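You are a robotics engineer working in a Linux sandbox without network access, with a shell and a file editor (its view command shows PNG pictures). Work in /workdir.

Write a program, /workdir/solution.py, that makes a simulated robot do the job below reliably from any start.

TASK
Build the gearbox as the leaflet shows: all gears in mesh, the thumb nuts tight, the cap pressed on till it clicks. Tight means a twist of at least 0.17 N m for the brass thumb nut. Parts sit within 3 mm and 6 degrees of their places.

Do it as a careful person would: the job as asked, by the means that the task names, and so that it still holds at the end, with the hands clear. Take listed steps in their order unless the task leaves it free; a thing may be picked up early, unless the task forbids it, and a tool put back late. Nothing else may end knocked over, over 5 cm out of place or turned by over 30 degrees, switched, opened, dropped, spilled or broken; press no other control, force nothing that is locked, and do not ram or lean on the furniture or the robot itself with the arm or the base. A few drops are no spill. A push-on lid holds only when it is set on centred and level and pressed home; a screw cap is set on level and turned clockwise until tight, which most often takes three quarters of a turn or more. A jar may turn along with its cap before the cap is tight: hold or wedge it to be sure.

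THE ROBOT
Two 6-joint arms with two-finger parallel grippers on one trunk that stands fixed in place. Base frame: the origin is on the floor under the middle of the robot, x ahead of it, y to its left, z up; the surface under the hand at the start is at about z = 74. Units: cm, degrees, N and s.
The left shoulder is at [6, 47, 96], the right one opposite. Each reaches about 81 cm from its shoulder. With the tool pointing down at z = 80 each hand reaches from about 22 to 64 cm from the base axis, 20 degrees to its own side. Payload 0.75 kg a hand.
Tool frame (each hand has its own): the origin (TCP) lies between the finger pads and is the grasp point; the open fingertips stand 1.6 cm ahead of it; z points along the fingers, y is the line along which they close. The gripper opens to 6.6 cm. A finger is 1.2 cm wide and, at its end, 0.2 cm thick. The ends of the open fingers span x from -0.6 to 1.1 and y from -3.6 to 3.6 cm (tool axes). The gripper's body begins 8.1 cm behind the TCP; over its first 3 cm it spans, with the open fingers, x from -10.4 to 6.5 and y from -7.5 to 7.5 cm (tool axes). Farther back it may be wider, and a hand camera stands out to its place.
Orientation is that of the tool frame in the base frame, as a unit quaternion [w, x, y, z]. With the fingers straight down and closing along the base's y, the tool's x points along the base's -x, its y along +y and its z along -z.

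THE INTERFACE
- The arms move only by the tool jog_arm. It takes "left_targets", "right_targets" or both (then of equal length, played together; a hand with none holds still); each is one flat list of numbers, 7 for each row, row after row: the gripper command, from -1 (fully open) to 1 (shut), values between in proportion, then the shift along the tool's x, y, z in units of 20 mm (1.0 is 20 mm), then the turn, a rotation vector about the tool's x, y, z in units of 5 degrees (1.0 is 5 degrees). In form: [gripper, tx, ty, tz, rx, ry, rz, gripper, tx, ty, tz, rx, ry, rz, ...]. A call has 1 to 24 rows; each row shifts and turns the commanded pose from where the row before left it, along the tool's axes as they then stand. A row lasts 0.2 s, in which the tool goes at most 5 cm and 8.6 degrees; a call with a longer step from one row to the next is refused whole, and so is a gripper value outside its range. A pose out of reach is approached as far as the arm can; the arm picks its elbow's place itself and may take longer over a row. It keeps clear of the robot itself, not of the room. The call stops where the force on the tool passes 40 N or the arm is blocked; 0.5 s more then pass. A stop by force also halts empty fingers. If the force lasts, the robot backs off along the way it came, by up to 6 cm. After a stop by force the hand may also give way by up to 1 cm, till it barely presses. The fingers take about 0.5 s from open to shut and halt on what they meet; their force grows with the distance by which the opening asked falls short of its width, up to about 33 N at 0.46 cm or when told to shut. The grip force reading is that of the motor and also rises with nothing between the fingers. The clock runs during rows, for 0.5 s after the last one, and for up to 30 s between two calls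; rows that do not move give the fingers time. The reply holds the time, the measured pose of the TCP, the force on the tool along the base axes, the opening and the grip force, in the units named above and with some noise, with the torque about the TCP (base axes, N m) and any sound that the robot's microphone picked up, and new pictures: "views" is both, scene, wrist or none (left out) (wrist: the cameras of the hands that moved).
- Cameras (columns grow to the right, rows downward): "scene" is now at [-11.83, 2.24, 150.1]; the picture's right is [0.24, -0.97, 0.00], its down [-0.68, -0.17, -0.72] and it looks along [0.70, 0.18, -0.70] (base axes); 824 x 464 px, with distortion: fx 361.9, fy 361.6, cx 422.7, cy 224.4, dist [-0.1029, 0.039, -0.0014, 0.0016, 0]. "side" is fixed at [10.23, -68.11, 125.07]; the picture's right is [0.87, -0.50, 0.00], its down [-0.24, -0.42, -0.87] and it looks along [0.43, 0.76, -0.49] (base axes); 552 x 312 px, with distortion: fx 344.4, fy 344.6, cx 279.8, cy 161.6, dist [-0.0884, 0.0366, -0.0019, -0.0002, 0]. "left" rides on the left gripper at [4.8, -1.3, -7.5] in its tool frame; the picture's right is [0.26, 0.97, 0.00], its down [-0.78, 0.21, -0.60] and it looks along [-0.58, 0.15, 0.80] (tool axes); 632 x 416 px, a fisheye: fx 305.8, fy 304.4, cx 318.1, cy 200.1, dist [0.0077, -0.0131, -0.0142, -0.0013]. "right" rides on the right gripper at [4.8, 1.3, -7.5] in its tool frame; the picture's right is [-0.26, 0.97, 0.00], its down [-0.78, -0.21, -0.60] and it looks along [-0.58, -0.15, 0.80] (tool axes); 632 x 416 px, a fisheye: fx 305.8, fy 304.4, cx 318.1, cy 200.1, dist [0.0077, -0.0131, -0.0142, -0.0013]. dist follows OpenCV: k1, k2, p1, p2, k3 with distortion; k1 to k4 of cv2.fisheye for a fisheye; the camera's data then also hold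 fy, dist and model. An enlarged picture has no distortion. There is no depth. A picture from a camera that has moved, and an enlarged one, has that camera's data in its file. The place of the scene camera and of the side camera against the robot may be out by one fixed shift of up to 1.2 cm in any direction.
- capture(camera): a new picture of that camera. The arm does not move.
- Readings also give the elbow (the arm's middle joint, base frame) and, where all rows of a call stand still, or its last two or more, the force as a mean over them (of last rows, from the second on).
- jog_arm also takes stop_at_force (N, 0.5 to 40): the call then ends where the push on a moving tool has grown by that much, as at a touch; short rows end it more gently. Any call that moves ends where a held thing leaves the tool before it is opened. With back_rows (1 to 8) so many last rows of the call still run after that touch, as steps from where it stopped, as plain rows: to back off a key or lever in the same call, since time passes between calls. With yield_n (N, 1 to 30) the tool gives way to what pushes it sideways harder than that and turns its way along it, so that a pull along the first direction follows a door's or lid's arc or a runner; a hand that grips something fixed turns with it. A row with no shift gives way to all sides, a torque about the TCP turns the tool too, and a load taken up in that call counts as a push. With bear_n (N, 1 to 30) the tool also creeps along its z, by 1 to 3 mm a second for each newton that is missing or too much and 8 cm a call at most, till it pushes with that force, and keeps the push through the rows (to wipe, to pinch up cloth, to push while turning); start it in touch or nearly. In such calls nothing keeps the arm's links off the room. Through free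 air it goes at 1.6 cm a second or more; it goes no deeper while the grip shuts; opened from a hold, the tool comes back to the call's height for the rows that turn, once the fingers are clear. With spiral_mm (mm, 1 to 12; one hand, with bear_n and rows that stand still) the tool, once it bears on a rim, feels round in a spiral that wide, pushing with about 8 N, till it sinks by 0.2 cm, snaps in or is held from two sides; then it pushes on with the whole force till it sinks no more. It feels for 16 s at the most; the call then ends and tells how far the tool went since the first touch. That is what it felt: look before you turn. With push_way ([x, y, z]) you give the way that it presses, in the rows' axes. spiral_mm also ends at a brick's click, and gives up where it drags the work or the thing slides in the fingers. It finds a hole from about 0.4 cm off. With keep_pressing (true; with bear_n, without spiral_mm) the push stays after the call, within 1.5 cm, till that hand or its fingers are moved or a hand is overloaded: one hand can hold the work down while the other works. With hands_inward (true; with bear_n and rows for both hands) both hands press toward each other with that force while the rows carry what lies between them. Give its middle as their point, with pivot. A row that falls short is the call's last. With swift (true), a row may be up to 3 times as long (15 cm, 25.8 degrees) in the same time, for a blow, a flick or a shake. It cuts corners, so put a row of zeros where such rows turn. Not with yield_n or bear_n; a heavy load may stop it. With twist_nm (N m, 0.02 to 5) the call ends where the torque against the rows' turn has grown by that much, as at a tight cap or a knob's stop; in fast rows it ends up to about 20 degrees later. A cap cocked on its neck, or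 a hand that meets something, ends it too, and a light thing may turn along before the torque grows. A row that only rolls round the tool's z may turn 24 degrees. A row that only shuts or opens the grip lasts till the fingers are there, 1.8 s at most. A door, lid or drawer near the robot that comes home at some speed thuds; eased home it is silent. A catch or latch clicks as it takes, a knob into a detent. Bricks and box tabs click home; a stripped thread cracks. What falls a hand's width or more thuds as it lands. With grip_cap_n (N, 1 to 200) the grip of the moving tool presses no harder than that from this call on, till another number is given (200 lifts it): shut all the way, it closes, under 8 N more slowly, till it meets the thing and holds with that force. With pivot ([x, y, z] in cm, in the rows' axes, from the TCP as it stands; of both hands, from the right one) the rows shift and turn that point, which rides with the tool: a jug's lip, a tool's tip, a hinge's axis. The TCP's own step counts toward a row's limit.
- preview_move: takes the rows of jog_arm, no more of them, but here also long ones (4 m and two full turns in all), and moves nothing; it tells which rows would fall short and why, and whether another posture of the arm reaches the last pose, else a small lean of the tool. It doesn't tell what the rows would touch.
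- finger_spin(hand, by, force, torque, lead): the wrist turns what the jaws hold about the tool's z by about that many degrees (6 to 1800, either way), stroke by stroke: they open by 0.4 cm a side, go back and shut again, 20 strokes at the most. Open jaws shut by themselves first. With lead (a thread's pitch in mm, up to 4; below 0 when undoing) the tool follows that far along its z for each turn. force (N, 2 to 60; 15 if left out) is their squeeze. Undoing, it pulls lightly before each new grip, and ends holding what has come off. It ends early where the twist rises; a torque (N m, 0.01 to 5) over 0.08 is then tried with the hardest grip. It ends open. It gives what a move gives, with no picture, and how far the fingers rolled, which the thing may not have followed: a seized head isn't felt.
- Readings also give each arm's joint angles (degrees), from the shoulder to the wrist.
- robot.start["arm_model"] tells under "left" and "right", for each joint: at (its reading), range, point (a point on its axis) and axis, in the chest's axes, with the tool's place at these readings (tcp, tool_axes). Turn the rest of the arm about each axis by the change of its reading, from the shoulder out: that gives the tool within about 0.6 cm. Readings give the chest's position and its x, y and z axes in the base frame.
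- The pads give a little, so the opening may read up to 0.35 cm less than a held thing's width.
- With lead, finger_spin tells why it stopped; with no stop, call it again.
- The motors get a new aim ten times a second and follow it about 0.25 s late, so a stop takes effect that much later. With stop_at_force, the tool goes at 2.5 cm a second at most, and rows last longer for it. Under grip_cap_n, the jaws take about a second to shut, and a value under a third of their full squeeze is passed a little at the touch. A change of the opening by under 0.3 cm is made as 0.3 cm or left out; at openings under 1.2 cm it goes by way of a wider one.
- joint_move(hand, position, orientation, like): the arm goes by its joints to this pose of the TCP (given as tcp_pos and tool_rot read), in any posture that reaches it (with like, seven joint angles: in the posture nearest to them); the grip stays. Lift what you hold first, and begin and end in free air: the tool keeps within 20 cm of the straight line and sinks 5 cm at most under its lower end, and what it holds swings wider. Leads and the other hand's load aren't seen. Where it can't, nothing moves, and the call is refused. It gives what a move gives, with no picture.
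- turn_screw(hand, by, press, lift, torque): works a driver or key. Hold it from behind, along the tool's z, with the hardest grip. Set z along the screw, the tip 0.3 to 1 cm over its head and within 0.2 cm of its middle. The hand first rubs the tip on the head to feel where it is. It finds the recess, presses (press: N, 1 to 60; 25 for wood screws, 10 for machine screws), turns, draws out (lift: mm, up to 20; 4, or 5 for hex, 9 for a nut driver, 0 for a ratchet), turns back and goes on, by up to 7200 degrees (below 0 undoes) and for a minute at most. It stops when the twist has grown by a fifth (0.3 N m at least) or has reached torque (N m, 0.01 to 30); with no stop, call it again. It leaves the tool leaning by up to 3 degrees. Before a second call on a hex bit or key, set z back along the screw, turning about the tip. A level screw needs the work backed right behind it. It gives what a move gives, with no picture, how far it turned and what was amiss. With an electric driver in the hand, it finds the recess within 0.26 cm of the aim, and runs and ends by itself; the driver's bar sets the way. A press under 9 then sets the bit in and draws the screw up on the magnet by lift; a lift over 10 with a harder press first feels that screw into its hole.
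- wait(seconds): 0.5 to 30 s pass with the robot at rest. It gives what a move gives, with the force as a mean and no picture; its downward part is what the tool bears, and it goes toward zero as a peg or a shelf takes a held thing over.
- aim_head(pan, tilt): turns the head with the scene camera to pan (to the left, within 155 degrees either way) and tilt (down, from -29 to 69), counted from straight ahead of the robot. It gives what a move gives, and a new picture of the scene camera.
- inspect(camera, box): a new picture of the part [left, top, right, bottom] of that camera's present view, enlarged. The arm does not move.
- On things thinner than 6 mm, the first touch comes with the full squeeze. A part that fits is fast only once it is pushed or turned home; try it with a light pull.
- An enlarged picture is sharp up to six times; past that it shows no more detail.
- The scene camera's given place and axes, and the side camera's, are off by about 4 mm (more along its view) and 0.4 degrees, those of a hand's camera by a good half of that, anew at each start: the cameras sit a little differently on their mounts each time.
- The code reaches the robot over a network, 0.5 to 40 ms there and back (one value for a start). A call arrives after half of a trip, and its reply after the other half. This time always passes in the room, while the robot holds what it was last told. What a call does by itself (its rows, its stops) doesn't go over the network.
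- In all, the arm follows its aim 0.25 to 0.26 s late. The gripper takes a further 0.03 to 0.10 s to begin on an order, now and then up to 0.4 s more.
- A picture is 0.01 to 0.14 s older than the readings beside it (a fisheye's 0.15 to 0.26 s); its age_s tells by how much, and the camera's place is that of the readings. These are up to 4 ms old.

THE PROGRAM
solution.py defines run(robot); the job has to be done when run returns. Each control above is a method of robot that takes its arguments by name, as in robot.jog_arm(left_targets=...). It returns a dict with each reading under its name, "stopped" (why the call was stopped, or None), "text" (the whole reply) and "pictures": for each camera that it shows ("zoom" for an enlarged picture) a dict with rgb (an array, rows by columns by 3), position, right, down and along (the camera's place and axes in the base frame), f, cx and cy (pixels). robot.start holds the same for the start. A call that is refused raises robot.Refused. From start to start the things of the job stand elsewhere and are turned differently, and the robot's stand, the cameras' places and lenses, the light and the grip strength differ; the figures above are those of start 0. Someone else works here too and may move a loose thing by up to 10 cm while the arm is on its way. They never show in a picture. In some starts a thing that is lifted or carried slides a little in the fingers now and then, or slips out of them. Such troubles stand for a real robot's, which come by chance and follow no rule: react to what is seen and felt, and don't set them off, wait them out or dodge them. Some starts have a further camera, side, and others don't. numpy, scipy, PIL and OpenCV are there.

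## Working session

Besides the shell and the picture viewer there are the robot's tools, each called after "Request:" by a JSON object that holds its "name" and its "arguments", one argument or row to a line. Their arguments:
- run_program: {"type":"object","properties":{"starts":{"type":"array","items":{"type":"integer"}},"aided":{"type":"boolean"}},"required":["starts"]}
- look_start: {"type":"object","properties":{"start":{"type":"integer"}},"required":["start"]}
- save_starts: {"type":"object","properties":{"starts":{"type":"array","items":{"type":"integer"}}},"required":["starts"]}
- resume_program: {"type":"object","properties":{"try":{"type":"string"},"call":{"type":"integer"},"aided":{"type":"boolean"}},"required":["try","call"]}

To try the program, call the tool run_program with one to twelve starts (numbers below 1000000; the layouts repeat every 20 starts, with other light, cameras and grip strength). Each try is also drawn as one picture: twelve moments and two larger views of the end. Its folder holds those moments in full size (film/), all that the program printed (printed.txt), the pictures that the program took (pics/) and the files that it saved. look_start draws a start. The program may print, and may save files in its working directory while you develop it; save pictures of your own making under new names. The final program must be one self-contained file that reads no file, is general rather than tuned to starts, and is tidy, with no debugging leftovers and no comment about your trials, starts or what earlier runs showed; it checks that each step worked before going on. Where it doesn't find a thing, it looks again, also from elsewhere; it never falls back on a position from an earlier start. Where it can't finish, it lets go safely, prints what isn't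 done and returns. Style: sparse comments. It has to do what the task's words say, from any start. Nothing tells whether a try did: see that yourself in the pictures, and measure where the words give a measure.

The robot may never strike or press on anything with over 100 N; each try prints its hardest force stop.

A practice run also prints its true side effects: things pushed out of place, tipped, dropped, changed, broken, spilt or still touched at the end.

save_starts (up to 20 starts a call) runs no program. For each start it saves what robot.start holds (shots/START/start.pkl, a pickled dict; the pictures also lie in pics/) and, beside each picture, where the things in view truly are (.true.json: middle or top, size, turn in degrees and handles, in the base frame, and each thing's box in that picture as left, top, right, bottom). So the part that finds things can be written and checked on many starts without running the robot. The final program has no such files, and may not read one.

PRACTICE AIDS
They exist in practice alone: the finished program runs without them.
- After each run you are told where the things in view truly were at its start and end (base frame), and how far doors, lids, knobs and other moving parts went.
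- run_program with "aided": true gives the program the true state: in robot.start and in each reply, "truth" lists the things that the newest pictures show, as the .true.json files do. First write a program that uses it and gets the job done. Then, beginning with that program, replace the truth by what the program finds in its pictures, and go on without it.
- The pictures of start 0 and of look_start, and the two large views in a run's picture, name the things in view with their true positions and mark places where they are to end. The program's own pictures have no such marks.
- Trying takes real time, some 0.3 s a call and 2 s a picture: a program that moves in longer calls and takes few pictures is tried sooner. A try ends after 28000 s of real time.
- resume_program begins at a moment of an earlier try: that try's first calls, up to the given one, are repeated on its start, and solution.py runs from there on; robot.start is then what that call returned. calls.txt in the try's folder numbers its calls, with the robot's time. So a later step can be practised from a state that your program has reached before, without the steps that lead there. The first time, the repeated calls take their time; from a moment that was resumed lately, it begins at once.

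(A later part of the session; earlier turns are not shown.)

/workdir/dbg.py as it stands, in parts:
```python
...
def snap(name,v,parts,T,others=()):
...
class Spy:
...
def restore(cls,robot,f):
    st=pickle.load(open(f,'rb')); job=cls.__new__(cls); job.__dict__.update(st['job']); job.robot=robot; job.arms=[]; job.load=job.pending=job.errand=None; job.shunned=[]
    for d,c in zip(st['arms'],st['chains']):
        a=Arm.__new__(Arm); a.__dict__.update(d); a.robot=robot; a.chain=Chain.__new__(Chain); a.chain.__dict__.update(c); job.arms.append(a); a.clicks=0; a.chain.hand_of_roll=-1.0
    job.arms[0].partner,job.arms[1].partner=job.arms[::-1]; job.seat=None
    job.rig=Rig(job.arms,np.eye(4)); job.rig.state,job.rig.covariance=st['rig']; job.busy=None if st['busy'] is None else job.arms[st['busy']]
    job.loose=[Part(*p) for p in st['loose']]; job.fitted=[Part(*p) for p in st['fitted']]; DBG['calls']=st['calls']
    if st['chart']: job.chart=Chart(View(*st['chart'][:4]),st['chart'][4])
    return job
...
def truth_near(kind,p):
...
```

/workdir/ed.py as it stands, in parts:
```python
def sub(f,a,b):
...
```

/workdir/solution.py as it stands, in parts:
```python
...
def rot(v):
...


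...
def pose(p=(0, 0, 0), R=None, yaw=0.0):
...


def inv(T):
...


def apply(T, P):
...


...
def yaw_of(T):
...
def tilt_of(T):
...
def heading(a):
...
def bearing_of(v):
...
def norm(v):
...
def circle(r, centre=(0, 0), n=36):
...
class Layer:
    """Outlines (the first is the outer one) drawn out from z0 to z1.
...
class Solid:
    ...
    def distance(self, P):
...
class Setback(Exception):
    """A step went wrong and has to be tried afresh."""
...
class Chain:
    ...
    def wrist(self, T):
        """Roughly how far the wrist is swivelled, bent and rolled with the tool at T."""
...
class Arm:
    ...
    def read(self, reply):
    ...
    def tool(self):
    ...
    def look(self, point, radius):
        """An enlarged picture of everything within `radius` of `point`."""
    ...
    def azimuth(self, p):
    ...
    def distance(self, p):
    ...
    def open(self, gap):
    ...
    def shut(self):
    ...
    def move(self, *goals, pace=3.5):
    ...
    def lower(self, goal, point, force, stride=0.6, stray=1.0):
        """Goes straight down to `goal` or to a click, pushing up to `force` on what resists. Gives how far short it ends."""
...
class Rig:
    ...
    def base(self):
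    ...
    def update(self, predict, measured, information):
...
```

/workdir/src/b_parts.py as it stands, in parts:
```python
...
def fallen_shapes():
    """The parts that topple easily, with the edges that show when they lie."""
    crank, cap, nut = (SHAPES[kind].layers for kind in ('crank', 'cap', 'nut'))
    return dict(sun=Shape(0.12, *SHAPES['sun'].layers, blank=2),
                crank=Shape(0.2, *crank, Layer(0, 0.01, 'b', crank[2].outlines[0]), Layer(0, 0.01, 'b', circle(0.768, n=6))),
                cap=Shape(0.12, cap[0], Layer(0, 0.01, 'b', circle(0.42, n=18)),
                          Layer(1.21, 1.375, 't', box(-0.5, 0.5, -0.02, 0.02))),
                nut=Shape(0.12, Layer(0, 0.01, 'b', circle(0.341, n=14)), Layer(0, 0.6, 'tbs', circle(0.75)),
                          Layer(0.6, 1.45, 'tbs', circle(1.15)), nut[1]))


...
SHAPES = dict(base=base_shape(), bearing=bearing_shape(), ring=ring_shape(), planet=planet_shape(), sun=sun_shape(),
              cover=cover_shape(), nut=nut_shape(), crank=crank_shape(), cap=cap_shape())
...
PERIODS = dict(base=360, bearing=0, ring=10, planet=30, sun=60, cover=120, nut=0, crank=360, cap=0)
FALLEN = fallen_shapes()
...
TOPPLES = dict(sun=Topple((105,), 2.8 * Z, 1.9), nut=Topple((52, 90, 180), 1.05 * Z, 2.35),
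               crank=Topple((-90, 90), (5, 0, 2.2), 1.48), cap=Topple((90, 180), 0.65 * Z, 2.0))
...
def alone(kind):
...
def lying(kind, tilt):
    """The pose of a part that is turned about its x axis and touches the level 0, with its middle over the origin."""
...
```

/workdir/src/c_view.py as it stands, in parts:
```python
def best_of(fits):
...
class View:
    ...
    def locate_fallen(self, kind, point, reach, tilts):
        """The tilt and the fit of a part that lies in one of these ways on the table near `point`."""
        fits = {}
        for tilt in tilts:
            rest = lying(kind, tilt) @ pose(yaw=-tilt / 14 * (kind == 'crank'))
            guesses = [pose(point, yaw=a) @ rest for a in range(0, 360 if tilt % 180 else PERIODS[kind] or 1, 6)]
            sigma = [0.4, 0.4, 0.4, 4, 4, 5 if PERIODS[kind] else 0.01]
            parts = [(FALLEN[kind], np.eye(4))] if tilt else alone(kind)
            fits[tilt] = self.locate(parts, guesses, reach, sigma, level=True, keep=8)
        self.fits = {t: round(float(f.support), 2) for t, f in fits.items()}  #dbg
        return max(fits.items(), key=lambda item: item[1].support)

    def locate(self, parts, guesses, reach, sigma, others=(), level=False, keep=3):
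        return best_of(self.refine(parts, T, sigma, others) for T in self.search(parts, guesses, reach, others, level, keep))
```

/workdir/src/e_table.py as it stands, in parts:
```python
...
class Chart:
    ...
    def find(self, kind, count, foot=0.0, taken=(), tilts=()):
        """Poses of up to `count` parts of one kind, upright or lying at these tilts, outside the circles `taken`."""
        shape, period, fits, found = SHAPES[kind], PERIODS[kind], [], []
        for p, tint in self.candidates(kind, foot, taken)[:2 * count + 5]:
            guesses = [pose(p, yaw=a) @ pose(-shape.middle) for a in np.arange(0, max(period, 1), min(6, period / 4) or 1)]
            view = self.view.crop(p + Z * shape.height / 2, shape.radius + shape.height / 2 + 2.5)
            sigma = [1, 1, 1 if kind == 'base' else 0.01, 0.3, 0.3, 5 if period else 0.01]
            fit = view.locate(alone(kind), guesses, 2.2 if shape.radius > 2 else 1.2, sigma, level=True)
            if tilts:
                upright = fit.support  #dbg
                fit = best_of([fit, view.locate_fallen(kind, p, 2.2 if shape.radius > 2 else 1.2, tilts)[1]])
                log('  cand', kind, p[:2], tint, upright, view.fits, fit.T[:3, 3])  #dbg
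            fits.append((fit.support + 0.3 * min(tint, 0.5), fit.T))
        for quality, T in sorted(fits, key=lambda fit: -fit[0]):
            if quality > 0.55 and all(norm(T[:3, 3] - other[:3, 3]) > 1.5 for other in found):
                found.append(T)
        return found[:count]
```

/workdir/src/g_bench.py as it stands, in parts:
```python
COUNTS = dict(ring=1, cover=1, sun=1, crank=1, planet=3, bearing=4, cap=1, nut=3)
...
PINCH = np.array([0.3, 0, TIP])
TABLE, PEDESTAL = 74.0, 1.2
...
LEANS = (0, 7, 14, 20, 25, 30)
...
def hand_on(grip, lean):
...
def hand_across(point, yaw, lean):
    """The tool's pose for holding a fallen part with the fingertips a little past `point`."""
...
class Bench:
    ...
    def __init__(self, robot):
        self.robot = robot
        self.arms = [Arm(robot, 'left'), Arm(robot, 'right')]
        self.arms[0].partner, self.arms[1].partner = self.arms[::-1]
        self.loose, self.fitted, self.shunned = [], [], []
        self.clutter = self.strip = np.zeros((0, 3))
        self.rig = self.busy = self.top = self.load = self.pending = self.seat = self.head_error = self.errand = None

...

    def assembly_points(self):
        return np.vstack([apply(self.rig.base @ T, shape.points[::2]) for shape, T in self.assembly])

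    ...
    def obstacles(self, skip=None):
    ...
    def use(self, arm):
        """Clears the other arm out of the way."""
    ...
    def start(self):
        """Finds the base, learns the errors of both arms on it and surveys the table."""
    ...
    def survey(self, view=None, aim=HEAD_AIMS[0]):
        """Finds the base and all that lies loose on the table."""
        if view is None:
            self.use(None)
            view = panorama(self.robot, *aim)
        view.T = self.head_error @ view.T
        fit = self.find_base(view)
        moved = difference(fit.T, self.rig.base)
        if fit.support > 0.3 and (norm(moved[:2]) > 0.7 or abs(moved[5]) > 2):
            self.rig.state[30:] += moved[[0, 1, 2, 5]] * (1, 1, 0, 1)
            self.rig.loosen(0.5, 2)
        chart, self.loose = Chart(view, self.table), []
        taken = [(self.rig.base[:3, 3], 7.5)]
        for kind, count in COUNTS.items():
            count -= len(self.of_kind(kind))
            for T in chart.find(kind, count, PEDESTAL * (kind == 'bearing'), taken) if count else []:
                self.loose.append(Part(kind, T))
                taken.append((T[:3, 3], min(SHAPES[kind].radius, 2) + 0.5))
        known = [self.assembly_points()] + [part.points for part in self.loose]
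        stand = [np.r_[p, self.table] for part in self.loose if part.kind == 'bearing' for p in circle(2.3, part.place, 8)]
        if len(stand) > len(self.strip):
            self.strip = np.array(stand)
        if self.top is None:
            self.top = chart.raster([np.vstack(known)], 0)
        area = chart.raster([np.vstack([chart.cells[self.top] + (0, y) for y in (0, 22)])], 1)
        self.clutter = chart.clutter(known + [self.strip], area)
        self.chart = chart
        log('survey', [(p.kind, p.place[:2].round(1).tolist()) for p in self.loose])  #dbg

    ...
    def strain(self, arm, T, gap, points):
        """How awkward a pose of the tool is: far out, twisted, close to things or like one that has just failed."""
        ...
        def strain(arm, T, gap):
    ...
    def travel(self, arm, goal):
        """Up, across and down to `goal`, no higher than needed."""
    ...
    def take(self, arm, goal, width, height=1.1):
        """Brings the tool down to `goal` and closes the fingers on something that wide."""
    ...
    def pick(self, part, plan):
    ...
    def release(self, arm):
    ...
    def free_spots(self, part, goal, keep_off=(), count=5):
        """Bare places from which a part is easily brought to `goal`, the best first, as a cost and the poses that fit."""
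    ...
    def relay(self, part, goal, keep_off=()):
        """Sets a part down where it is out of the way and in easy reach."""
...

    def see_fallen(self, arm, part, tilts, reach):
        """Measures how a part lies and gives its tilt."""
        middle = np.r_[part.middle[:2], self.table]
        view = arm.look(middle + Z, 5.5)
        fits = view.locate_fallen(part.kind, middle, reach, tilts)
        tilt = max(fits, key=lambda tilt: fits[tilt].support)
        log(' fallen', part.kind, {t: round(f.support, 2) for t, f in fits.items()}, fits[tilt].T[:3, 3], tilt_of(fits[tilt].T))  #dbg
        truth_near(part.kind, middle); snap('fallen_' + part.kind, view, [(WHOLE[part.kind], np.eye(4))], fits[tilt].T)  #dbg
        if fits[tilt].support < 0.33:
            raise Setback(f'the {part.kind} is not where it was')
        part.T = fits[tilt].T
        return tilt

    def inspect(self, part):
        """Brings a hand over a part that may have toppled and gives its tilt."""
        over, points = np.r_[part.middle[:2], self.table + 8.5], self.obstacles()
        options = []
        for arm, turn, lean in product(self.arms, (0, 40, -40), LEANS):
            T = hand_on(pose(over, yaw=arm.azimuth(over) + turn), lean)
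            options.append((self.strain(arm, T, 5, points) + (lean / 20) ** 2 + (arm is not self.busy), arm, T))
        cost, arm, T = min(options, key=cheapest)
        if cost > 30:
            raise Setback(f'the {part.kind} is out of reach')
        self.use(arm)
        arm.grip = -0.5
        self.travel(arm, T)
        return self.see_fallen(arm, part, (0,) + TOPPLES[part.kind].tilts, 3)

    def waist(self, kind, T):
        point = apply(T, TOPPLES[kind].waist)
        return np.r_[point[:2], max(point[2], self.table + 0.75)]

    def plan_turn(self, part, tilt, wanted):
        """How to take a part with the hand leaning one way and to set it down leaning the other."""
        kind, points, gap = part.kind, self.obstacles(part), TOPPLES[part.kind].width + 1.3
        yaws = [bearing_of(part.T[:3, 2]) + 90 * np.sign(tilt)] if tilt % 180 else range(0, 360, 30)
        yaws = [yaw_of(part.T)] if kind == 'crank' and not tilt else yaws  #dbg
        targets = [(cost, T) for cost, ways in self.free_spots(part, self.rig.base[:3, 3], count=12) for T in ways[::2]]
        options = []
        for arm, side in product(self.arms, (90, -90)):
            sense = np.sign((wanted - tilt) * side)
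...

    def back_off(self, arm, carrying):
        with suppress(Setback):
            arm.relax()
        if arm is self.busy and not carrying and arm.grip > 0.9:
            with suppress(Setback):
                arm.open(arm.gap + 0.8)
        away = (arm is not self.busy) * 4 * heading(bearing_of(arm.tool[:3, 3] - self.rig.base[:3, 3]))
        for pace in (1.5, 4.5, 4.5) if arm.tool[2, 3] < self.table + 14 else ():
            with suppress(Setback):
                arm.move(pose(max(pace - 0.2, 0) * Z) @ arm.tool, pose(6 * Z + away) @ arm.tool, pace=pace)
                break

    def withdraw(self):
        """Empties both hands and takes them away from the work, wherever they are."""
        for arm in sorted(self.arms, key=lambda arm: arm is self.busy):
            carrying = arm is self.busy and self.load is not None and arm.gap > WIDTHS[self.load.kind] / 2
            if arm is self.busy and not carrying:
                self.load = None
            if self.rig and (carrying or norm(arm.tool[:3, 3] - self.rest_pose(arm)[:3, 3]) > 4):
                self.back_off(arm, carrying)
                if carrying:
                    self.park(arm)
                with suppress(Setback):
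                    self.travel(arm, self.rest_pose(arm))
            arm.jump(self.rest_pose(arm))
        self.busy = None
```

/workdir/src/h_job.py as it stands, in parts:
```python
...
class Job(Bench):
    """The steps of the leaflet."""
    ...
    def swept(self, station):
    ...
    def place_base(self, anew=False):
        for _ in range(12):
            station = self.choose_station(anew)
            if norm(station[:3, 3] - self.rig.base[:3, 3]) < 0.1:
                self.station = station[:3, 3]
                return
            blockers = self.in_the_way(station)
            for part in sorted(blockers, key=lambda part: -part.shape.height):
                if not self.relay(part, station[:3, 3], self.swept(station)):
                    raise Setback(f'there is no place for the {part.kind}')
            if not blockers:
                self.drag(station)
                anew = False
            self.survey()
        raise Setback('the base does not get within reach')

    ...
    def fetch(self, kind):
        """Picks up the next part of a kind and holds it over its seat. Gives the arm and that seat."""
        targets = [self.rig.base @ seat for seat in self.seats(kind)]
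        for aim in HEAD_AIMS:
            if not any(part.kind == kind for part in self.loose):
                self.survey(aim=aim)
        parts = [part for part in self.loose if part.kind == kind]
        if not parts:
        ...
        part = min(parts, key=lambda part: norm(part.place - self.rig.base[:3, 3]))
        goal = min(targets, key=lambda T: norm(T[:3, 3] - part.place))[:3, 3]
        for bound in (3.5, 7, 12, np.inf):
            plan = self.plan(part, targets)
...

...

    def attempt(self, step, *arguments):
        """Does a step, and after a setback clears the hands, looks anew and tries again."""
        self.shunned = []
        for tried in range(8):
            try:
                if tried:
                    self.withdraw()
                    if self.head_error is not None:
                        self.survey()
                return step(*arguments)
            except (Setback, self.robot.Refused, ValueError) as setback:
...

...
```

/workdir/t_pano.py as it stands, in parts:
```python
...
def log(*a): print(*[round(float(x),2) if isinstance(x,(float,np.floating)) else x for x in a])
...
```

View /tmp/m1.png

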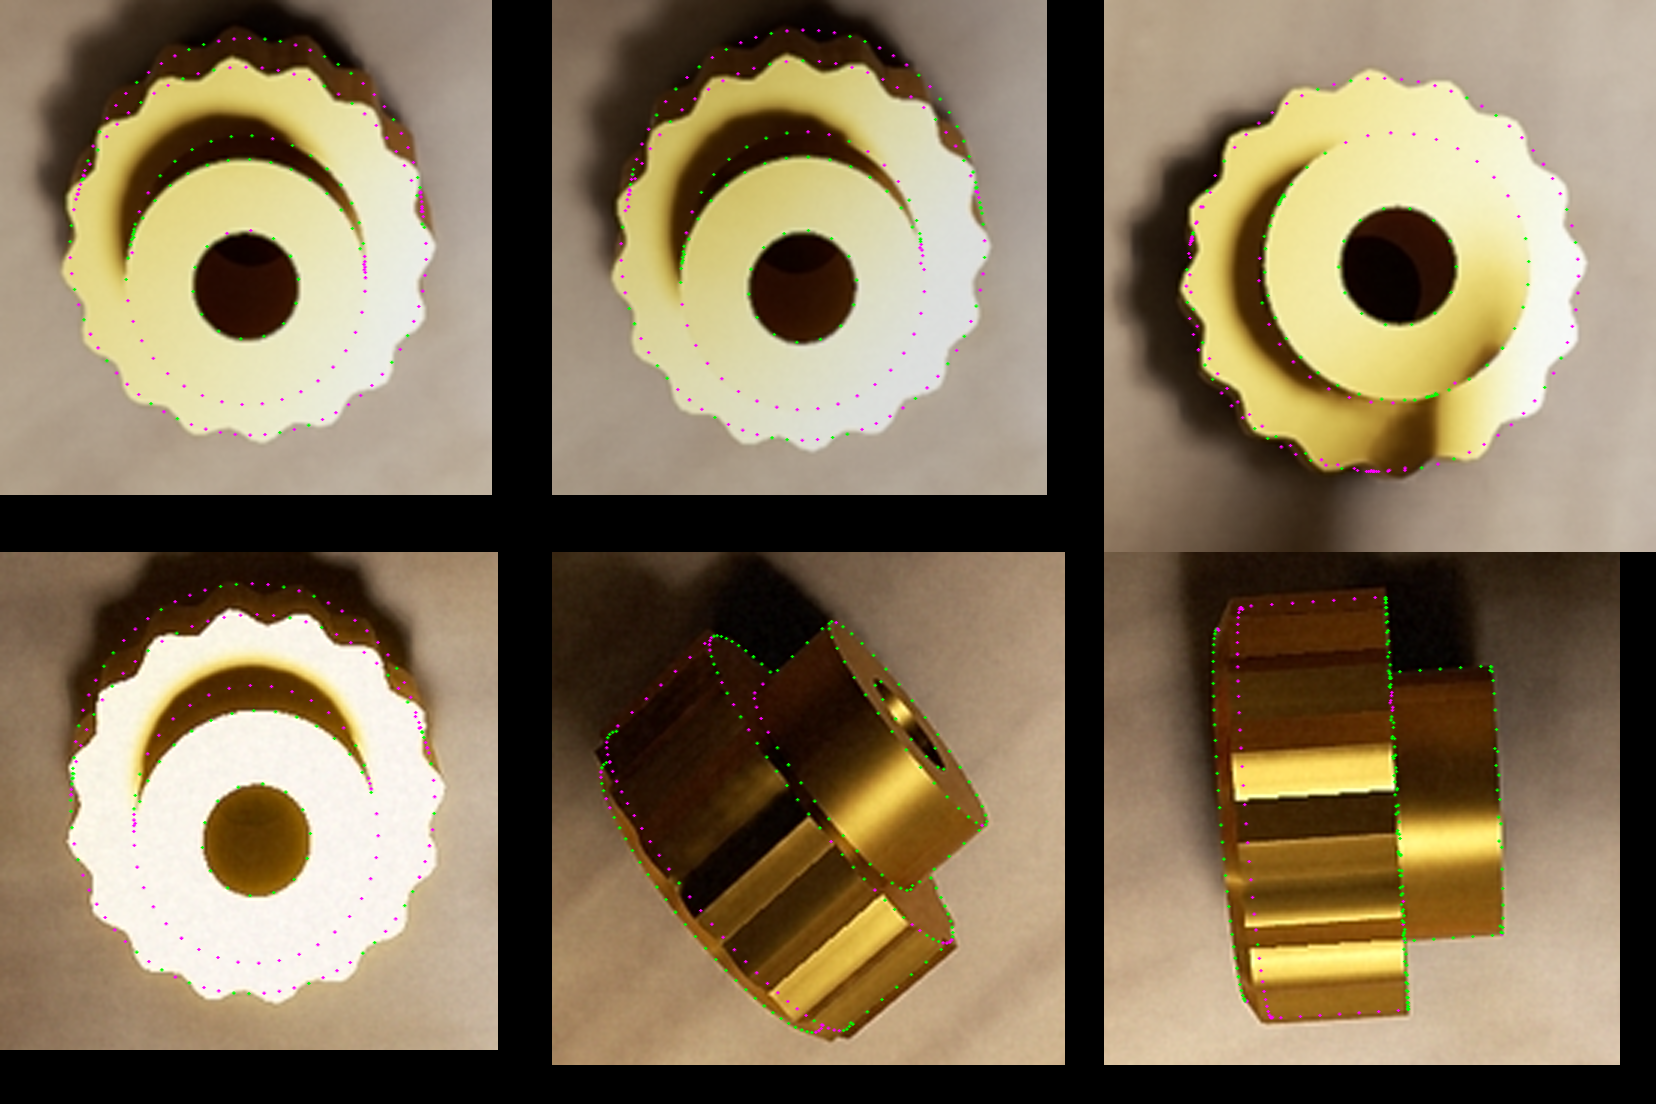

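```bash
cd /workdir; python3 - <<'E'
from ed import sub
sub('b_parts.py','''Layer(0, 0.6, 'tbs', circle(0.75)),
                          Layer(0.6, 1.45, 'tbs', circle(1.15)), nut[1]))''','''Layer(0, 0.6, 'bs', circle(0.74)),
                          Layer(0.6, 1.45, 'bs', circle(1.19)), nut[1]))''')
sub('c_view.py',"key=lambda item: item[1].support)\n\n    def locate(","key=lambda item: item[1].support - 0.06 * (item[0] == 0))\n\n    def locate(")
sub('e_table.py','''            fit = view.locate(alone(kind), guesses, 2.2 if shape.radius > 2 else 1.2, sigma, level=True)
            if tilts:
                upright = fit.support  #dbg
                fit = best_of([fit, view.locate_fallen(kind, p, 2.2 if shape.radius > 2 else 1.2, tilts)[1]])
                log('  cand', kind, p[:2], tint, upright, view.fits, fit.T[:3, 3])  #dbg
''','''            fit = view.locate(alone(kind), guesses, reach, sigma, level=True)
            if tilts and tint > 0.11:
                _, fallen = view.locate_fallen(kind, p, reach, tilts)
                log('  cand', kind, p[:2], tint, fit.support, view.fits, fallen.T[:3, 3])  #dbg
                fit = fallen if fallen.support > max(fit.support + 0.06, 0.54) else fit
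''')
sub('e_table.py','''        shape, period, fits, found = SHAPES[kind], PERIODS[kind], [], []
''','''        shape, period, fits, found = SHAPES[kind], PERIODS[kind], [], []
        reach = 2.2 if shape.radius > 2 else 1.2
''')
sub('g_bench.py',"self.loose, self.fitted, self.shunned = [], [], []","self.loose, self.fitted, self.shunned, self.dropped = [], [], [], set()")
sub('g_bench.py',"chart.find(kind, count, PEDESTAL * (kind == 'bearing'), taken) if","chart.find(kind, count, PEDESTAL * (kind == 'bearing'), taken, self.tilts(kind)) if")
sub('g_bench.py','''    def assembly_points(self):''','''    def tilts(self, kind):
        """The ways, other than upright, in which parts of a kind may lie by now."""
        return TOPPLES[kind].tilts if kind in self.dropped and kind in TOPPLES else ()

    def assembly_points(self):''')
s=open('src/g_bench.py').read()
a=s.index('    def see_fallen('); b=s.index('    def back_off(')
s=s[:a]+'''    def see_fallen(self, arm, part, tilts, reach):
        """Measures how a part lies and gives its tilt."""
        middle = np.r_[part.middle[:2], self.table]
        view = arm.look(middle + Z, 5.5)
        tilt, fit = view.locate_fallen(part.kind, middle, reach, tilts)
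        log(' fallen', part.kind, view.fits, fit.T[:3, 3], tilt_of(fit.T))  #dbg
        truth_near(part.kind, middle); snap('fallen_' + part.kind, view, [(FALLEN[part.kind], np.eye(4))], fit.T)  #dbg
        if fit.support < 0.33:
            raise Setback(f'the {part.kind} is not where it was')
        part.T = fit.T
        return tilt

    def look_over(self, part):
        """Brings a hand over a part that may have toppled and gives its tilt."""
        over, points = np.r_[part.middle[:2], self.table + 8.5], self.obstacles()
        options = []
        for arm, turn, lean in product(self.arms, (0, 40, -40), LEANS + (40,)):
            T = hand_on(pose(over, yaw=arm.azimuth(over) + turn), lean)
            options.append((self.strain(arm, T, 5, points) + (lean / 20) ** 2 + (arm is not self.busy), arm, T))
        cost, arm, T = min(options, key=cheapest)
        if cost > 30:
            raise Setback(f'the {part.kind} is out of reach')
        self.use(arm)
        arm.grip = -0.5
        self.travel(arm, T)
        return self.see_fallen(arm, part, (0,) + self.tilts(part.kind), 3)

    def waist(self, kind, T):
        point = apply(T, TOPPLES[kind].waist)
        return np.r_[point[:2], max(point[2], self.table + 0.75)]

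    def plan_turn(self, part, tilt):
        """How to take a fallen part with the hand leaning one way and to set it down leaning the other."""
        kind, points, gap = part.kind, self.obstacles(part), TOPPLES[part.kind].width + 1.3
        yaws = [bearing_of(part.T[:3, 2]) + 90 * np.sign(tilt)] if tilt % 180 else range(0, 360, 30)
        targets = [(cost, T) for cost, ways in self.free_spots(part, self.rig.base[:3, 3], count=12) for T in ways[::2]]
        options, waist = [], self.waist(kind, part.T)
        for arm, side in product(self.arms, (90, -90)):
            sense = -np.sign(tilt * side)
            takes = [(self.strain(arm, hand_across(waist, yaw + side, lean), gap, points), yaw + side, lean)
                     for yaw in yaws for lean in range(-35, 46, 10)]
            for last in (45, 35, 25) if sense > 0 else (-35, -25, -15):
                left = {lean: tilt + np.sign(side) * (last - lean) for _, _, lean in takes}
                first, yaw, lean = min([(c + abs(left[lean]) / 4, y, lean) for c, y, lean in takes], key=cheapest)
                for cost, T in targets if first < np.inf else []:
                    rest = pose(apply(T, part.shape.middle), T[:3, :3]) @ lying(kind, left[lean])
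                    there = self.waist(kind, rest), yaw_of(T) + side
                    cost += first + self.strain(arm, hand_across(*there, last), gap, points)
                    if abs(left[lean]) > 40 and cost < np.inf:
                        cost += min(self.strain(arm, hand_across(*there, 5 - 40 * sense), gap, points), 8)
                    options.append((cost, arm, yaw, lean, hand_across(*there, last)))
        return min(options, key=cheapest, default=[np.inf] * 5)

    def turn_over(self, part, tilt):
        cost, arm, yaw, lean, goal = self.plan_turn(part, tilt)
        if cost > 70:
            raise Setback(f'the {part.kind} cannot be set upright')
        log('TURN', part.kind, tilt, 'cost', cost, arm.side, 'yaw', yaw, 'lean', lean, 'to', tilt_of(-goal), goal[:3, 3], arm.chain.wrist(hand_across(self.waist(part.kind, part.T), yaw, lean)), arm.chain.wrist(goal))  #dbg
        kind, width = part.kind, TOPPLES[part.kind].width
        self.use(arm)
        arm.grip = 1 - (width + 1.8) / 3.3
        self.travel(arm, hand_across(self.waist(kind, part.T) + 4.5 * Z, yaw, lean))
        self.see_fallen(arm, part, [tilt], 1.2)
        self.take(arm, hand_across(self.waist(kind, part.T), yaw, lean), width, 1.9)
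        arm.held, self.load, above = inv(arm.tool) @ part.T, part, self.waist(kind, part.T) + 5 * Z
        try:
            arm.move(hand_across(above, yaw, lean), hand_across(above, yaw, np.clip(lean, 0, 15)), pace=1.5)
            self.travel(arm, pose(2.5 * Z) @ goal)
            arm.lower(pose(-0.1 * Z) @ goal, PINCH, 3, 0.6, np.inf)
        finally:
            part.T = arm.tool @ arm.held
            self.release(arm)

    def set_upright(self, part):
        """Makes sure that a part stands, if one of its kind has been dropped."""
        if not self.tilts(part.kind):
            return
        for _ in range(6):
            tilt = self.look_over(part)
            if not tilt:
                part.T = part.origin = pose(part.place, yaw=yaw_of(part.T))
                return
            self.turn_over(part, tilt)
        raise Setback(f'the {part.kind} does not stand')

'''+s[b:]
open('src/g_bench.py','w').write(s)
sub('g_bench.py','''            if arm is self.busy and not carrying:
                self.load = None
''','''            if arm is self.busy and self.load and not carrying:
                self.dropped.add(self.load.kind)
                self.load = None
''')
sub('h_job.py','''                if not self.relay(part, station[:3, 3], self.swept(station)):''','''                self.set_upright(part)
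                if not self.relay(part, station[:3, 3], self.swept(station)):''')
sub('h_job.py','''        goal = min(targets, key=lambda T: norm(T[:3, 3] - part.place))[:3, 3]
''','''        self.set_upright(part)
        goal = min(targets, key=lambda T: norm(T[:3, 3] - part.place))[:3, 3]
''')
sub('h_job.py','''    def attempt(self, step, *arguments):
        """Does a step, and after a setback clears the hands, looks anew and tries again."""
        self.shunned = []
        for tried in range(8):
            try:
                if tried:
''','''    def attempt(self, step, *kinds):
        """Does a step, and after a setback clears the hands, looks anew and tries again; later also for toppled parts."""
        self.shunned = []
        for tried in range(10):
            try:
                self.dropped.update(kinds if tried > 2 else ())
                if tried:
''')
sub('h_job.py',"return step(*arguments)","return step(*kinds)")
E
sed -i "s/job.shunned=\[\]/job.shunned=[]; job.__dict__.setdefault('dropped',set())/" dbg.py
cat > body.py <<'E'
_run=run
def run(robot):
    robot=Spy(robot); job=Job(robot); rng=np.random.default_rng(int(abs(robot.start['left_tcp_pos'][0])*100))
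    def drop(kind):
        part=min([p for p in job.loose if p.kind==kind],key=lambda p:min(a.distance(p.place) for a in job.arms))
        options=[(cost+job.plan(part,t).cost,job.plan(part,t)) for cost,t in job.free_spots(part,job.rig.base[:3,3],count=3)]
        plan=min(options,key=cheapest)[1]; arm=plan.arm
        job.pick(part,plan)
        T=pose(rng.uniform(4,7)*Z)@plan.target@inv(arm.held)
        job.travel(arm,T)
        arm.move(pose(T[:3,3],rot(heading(rng.uniform(0,360))*(22 if kind!='cap' else 32))@T[:3,:3]))
        arm.open(arm.gap+1.5); arm.shut()
    def recover(kind):
        if job.load: raise Setback('a held thing left the tool')
        parts=[p for p in job.loose if p.kind==kind]
        if len(parts)<COUNTS[kind]: raise Setback('no %s is to be seen'%kind)
        part=min(parts,key=lambda p:norm(p.place-last))
        job.set_upright(part)
        plan=job.plan(part,[part.T]); log('PLAN',plan.cost)
        job.travel(plan.arm,pose(4.5*Z)@part.T@plan.hand) if plan.arm is job.busy else None
        log('UPRIGHT'); truth_near(kind,part.place)
    try:
        job.attempt(job.start)
        kinds=['nut','sun','crank','nut','cap','crank','nut']
        for kind in kinds:
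            log('=====',kind)
            try:
                drop(kind); last=job.busy.tool[:3,3]
                job.attempt(recover,kind)
            except Setback as e: log('FAILED',e); job.withdraw(); job.survey()
            except ValueError as e: log('FAILED',e)
        job.withdraw()
    except Exception:
        import traceback; log('CRASH',traceback.format_exc()); print('CRASH',traceback.format_exc()[-300:])
E
sh mk0.sh; python3 -m py_compile solution.py; python3 t_pano.py runs/055_start105/pano_[03]*.pk runs/055_start102/pano_[13]*.pk | grep -v cand
```

```text
===== runs/055_start105/pano_0_sun.pk
sun [([36.5, 25.4, 75.6], 105)] 1.3
   true [([36.7, 25.9, 75.4], 105)]
===== runs/055_start105/pano_3_nut.pk
sun [] 0.6
   true [([36.7, 25.9, 75.4], 105)]
nut [([36.0, 34.9, 75.0], 180), ([33.7, 10.1, 75.0], 0), ([52.2, 18.2, 75.0], 0)] 1.2
   true [([52.5, 18.7, 74.8], 0), ([36.2, 35.4, 75.2], 158), ([34.0, 10.5, 74.8], 0)]
===== runs/055_start102/pano_1_crank.pk
sun [] 0.4
   true [([39.1, 15.6, 75.4], 105)]
crank [([34.2, -6.4, 75.1], 89)] 1.4
   true [([34.3, -6.8, 75.1], 89)]
===== runs/055_start102/pano_3_nut.pk
sun [] 0.4
   true [([39.1, 15.6, 75.4], 105)]
nut [([60.7, -23.2, 75.3], 92), ([30.1, 20.3, 74.8], 180), ([39.5, -11.1, 74.9], 0)] 2.2
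   true [([39.7, -11.5, 74.8], 0), ([60.7, -23.6, 74.8], 0), ([30.2, 20.7, 75.4], 142)]
```

Request:
{"name": "run_program", "arguments": {
  "starts": [101,103,108,114],
  "aided": true
}}

```text
start 101: the program ran to its end; ended at 1065 s after 787 calls; force stops 1, the hardest at 48 N; side effects: gb nut1 on the floor; gb nut2 on the floor; picture: runs/056_start101/film.png
truly, at the start (base frame, cm): gearbox base middle [52.4, -5.0, 76.9], turned -83.0 degrees; skate bearing middle [35.1, -16.4, 75.5], turned -96.0 degrees; skate bearing middle [34.6, -21.8, 75.5], turned -96.0 degrees; skate bearing middle [34.1, -27.2, 75.5], turned -96.0 degrees; skate bearing middle [33.5, -32.6, 75.5], turned -96.0 degrees; ring gear middle [51.8, 16.7, 74.6], turned -106.0 degrees; planet gear middle [31.8, 1.3, 75.1], turned -70.0 degrees; planet gear middle [30.3, -6.3, 75.1], turned -10.0 degrees; planet gear middle [37.6, -7.2, 75.1], turned 24.0 degrees; sun gear middle [37.8, 18.5, 77.6], turned -90.0 degrees; three-armed cover middle [52.2, -29.7, 75.1], turned -89.0 degrees; hand crank middle [38.4, 3.8, 75.7], turned -103.0 degrees; brass thumb nut middle [44.0, -19.8, 74.8], turned -115.0 degrees; brass thumb nut middle [42.4, -36.7, 74.8], turned 113.0 degrees; brass thumb nut middle [42.8, -31.9, 74.8], turned -18.0 degrees; shaft cap middle [36.1, 11.0, 74.7], turned 23.0 degrees
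truly, at the end (base frame, cm): gearbox base middle [52.3, -5.3, 76.9], turned -87.0 degrees; skate bearing middle [35.1, -16.4, 75.5], turned -96.0 degrees; skate bearing middle [34.6, -21.8, 75.5], turned -96.0 degrees; skate bearing middle [34.1, -27.2, 75.5], turned -96.0 degrees; skate bearing middle [33.5, -32.6, 75.5], turned -96.0 degrees; ring gear middle [51.8, 16.7, 74.6], turned -106.0 degrees; planet gear middle [31.8, 1.3, 75.1], turned -70.0 degrees; planet gear middle [30.3, -6.3, 75.1], turned -10.0 degrees; planet gear middle [37.6, -7.2, 75.1], turned 24.0 degrees; sun gear middle [29.2, 6.7, 77.6], turned -79.0 degrees; three-armed cover middle [52.2, -29.7, 75.1], turned -89.0 degrees; hand crank middle [42.4, 2.8, 75.1], turned -70.0 degrees; brass thumb nut middle [44.0, -19.8, 74.8], turned -115.0 degrees; brass thumb nut middle [30.6, -119.9, 1.2], turned 57.0 degrees; brass thumb nut middle [136.2, -82.6, 1.2], turned 129.0 degrees; shaft cap middle [35.5, 9.3, 74.7], turned -29.0 degrees
setback: a held thing left the tool
setback: a held thing left the tool
setback: a held thing left the tool
setback: a held thing left the tool
setback: a held thing left the tool
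setback: a held thing left the tool
setback: the fingers do not get down
setback: the fingers do not get down
setback: the fingers do not get down
setback: the fingers do not get down
setback: the fingers do not get down
setback: the fingers do not get down
setback: the fingers do not get down
setback: the fingers do not get down
setback: the fingers do not get down
setback: a held thing left the tool
setback: no nut is to be seen
setback: no nut is to be seen
setback: the nut is not where it was
setback: no nut is to be seen
setback: the nut is not where it was
setback: stopped in row 7 (right hand): the force on the tool passed its limit at 48 N (the readings are from after the stop); the commanded pose is now the measured one
setback: the nut is not where it was
setback: no nut is to be seen
setback: the nut is not where it was

start 103: the program ran to its end; ended at 675 s after 487 calls; force stops 0; side effects: none; picture: runs/056_start103/film.png
truly, at the start (base frame, cm): gearbox base middle [51.7, 2.3, 76.9], turned -88.0 degrees; skate bearing middle [30.5, -7.6, 75.5], turned -80.0 degrees; skate bearing middle [31.5, -12.9, 75.5], turned -80.0 degrees; skate bearing middle [32.4, -18.3, 75.5], turned -80.0 degrees; skate bearing middle [33.4, -23.6, 75.5], turned -80.0 degrees; ring gear middle [52.8, 19.9, 74.6], turned -89.0 degrees; planet gear middle [40.8, 28.3, 75.1], turned 59.0 degrees; planet gear middle [57.7, 32.7, 75.1], turned -105.0 degrees; planet gear middle [33.3, 13.9, 75.1], turned 77.0 degrees; sun gear middle [34.9, 3.2, 77.6], turned 131.0 degrees; three-armed cover middle [53.5, -17.2, 75.1], turned -81.0 degrees; hand crank middle [40.0, 12.6, 75.7], turned -95.0 degrees; brass thumb nut middle [41.1, -13.8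, 74.8], turned 34.0 degrees; brass thumb nut middle [40.2, -20.8, 74.8], turned 165.0 degrees; brass thumb nut middle [36.6, -28.5, 74.8], turned -178.0 degrees; shaft cap middle [40.6, -5.5, 74.7], turned -166.0 degrees
truly, at the end (base frame, cm): gearbox base middle [51.7, 2.3, 76.9], turned -88.0 degrees; skate bearing middle [30.5, -7.6, 75.5], turned -80.0 degrees; skate bearing middle [31.5, -12.9, 75.5], turned -80.0 degrees; skate bearing middle [32.4, -18.3, 75.5], turned -80.0 degrees; skate bearing middle [33.4, -23.6, 75.5], turned -80.0 degrees; ring gear middle [52.8, 19.9, 74.6], turned -89.0 degrees; planet gear middle [40.8, 28.3, 75.1], turned 59.0 degrees; planet gear middle [57.7, 32.7, 75.1], turned -105.0 degrees; planet gear middle [30.8, 12.4, 75.1], turned 38.0 degrees; sun gear middle [33.7, 2.4, 77.6], turned -141.0 degrees; three-armed cover middle [53.5, -17.2, 75.1], turned -81.0 degrees; hand crank middle [38.5, 20.8, 75.7], turned 30.0 degrees; brass thumb nut middle [40.0, -0.2, 74.8], turned 76.0 degrees; brass thumb nut middle [35.9, -3.9, 74.8], turned -151.0 degrees; brass thumb nut middle [28.1, 0.0, 74.8], turned 49.0 degrees; shaft cap middle [39.6, -7.8, 74.7], turned -9.0 degrees
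setback: a held thing left the tool
setback: a held thing left the tool
setback: a held thing left the tool
setback: a held thing left the tool
setback: a held thing left the tool
setback: a held thing left the tool
setback: a held thing left the tool

start 108: the program ran to its end; ended at 506 s after 382 calls; force stops 0; side effects: none; picture: runs/056_start108/film.png
truly, at the start (base frame, cm): gearbox base middle [57.5, 2.4, 76.9], turned -82.0 degrees; skate bearing middle [37.7, -7.1, 75.5], turned -84.0 degrees; skate bearing middle [38.2, -12.5, 75.5], turned -84.0 degrees; skate bearing middle [38.8, -17.9, 75.5], turned -84.0 degrees; skate bearing middle [39.3, -23.2, 75.5], turned -84.0 degrees; ring gear middle [55.7, 24.2, 74.6], turned 95.0 degrees; planet gear middle [35.4, 22.5, 75.1], turned 8.0 degrees; planet gear middle [38.0, 13.5, 75.1], turned 58.0 degrees; planet gear middle [37.7, 5.2, 75.1], turned 74.0 degrees; sun gear middle [44.2, 23.3, 77.6], turned -9.0 degrees; three-armed cover middle [55.3, -16.7, 75.1], turned 92.0 degrees; hand crank middle [44.4, 14.0, 75.7], turned -91.0 degrees; brass thumb nut middle [40.6, -28.7, 74.8], turned 85.0 degrees; brass thumb nut middle [44.2, -14.5, 74.8], turned -169.0 degrees; brass thumb nut middle [45.8, 3.5, 74.8], turned 37.0 degrees; shaft cap middle [65.7, 17.0, 74.7], turned 92.0 degrees
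truly, at the end (base frame, cm): gearbox base middle [57.5, 2.4, 76.9], turned -82.0 degrees; skate bearing middle [37.7, -7.1, 75.5], turned -84.0 degrees; skate bearing middle [38.2, -12.5, 75.5], turned -84.0 degrees; skate bearing middle [38.8, -17.9, 75.5], turned -84.0 degrees; skate bearing middle [39.3, -23.2, 75.5], turned -84.0 degrees; ring gear middle [55.7, 24.2, 74.6], turned 95.0 degrees; planet gear middle [35.4, 22.5, 75.1], turned 8.0 degrees; planet gear middle [38.0, 13.5, 75.1], turned 58.0 degrees; planet gear middle [37.7, 5.2, 75.1], turned 74.0 degrees; sun gear middle [42.5, 26.1, 77.6], turned -69.0 degrees; three-armed cover middle [55.3, -16.7, 75.1], turned 92.0 degrees; hand crank middle [45.3, 18.7, 75.7], turned -103.0 degrees; brass thumb nut middle [44.8, -7.4, 74.8], turned -6.0 degrees; brass thumb nut middle [13.7, 10.0, 5.4], turned 0.0 degrees; brass thumb nut middle [45.8, 3.5, 74.8], turned 37.0 degrees; shaft cap middle [55.0, 12.7, 74.7], turned 134.0 degrees
setback: a held thing left the tool
setback: stopped in row 7 (right hand): the held thing left the tool; the commanded pose is now the measured one
setback: a held thing left the tool
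setback: the sun is not where it was
setback: a held thing left the tool
setback: a held thing left the tool
setback: a held thing left the tool

start 114: the program ran to its end; ended at 386 s after 324 calls; force stops 0; side effects: gb sun on the floor; picture: runs/056_start114/film.png
truly, at the start (base frame, cm): gearbox base middle [50.5, 2.4, 76.9], turned -90.0 degrees; skate bearing middle [32.0, -7.9, 75.5], turned -90.0 degrees; skate bearing middle [32.0, -13.3, 75.5], turned -90.0 degrees; skate bearing middle [32.0, -18.7, 75.5], turned -90.0 degrees; skate bearing middle [32.0, -24.1, 75.5], turned -90.0 degrees; ring gear middle [52.4, 27.5, 74.6], turned -177.0 degrees; planet gear middle [33.6, 28.9, 75.1], turned 14.0 degrees; planet gear middle [40.2, 23.1, 75.1], turned 101.0 degrees; planet gear middle [39.2, -11.5, 75.1], turned -134.0 degrees; sun gear middle [38.9, 14.1, 77.6], turned 106.0 degrees; three-armed cover middle [52.3, -20.4, 75.1], turned 135.0 degrees; hand crank middle [33.2, 5.4, 75.7], turned 41.0 degrees; brass thumb nut middle [30.2, -3.6, 74.8], turned -178.0 degrees; brass thumb nut middle [59.6, -9.5, 74.8], turned 89.0 degrees; brass thumb nut middle [40.6, -22.1, 74.8], turned -74.0 degrees; shaft cap middle [36.9, -5.0, 74.7], turned 92.0 degrees
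truly, at the end (base frame, cm): 
setback: a held thing left the tool
setback: a held thing left the tool
setback: no sun is to be seen
setback: no sun is to be seen
setback: no sun is to be seen
setback: no sun is to be seen
setback: no sun is to be seen
setback: no sun is to be seen
setback: no sun is to be seen
setback: no sun is to be seen
setback: no sun is to be seen
setback: a held thing left the tool
```

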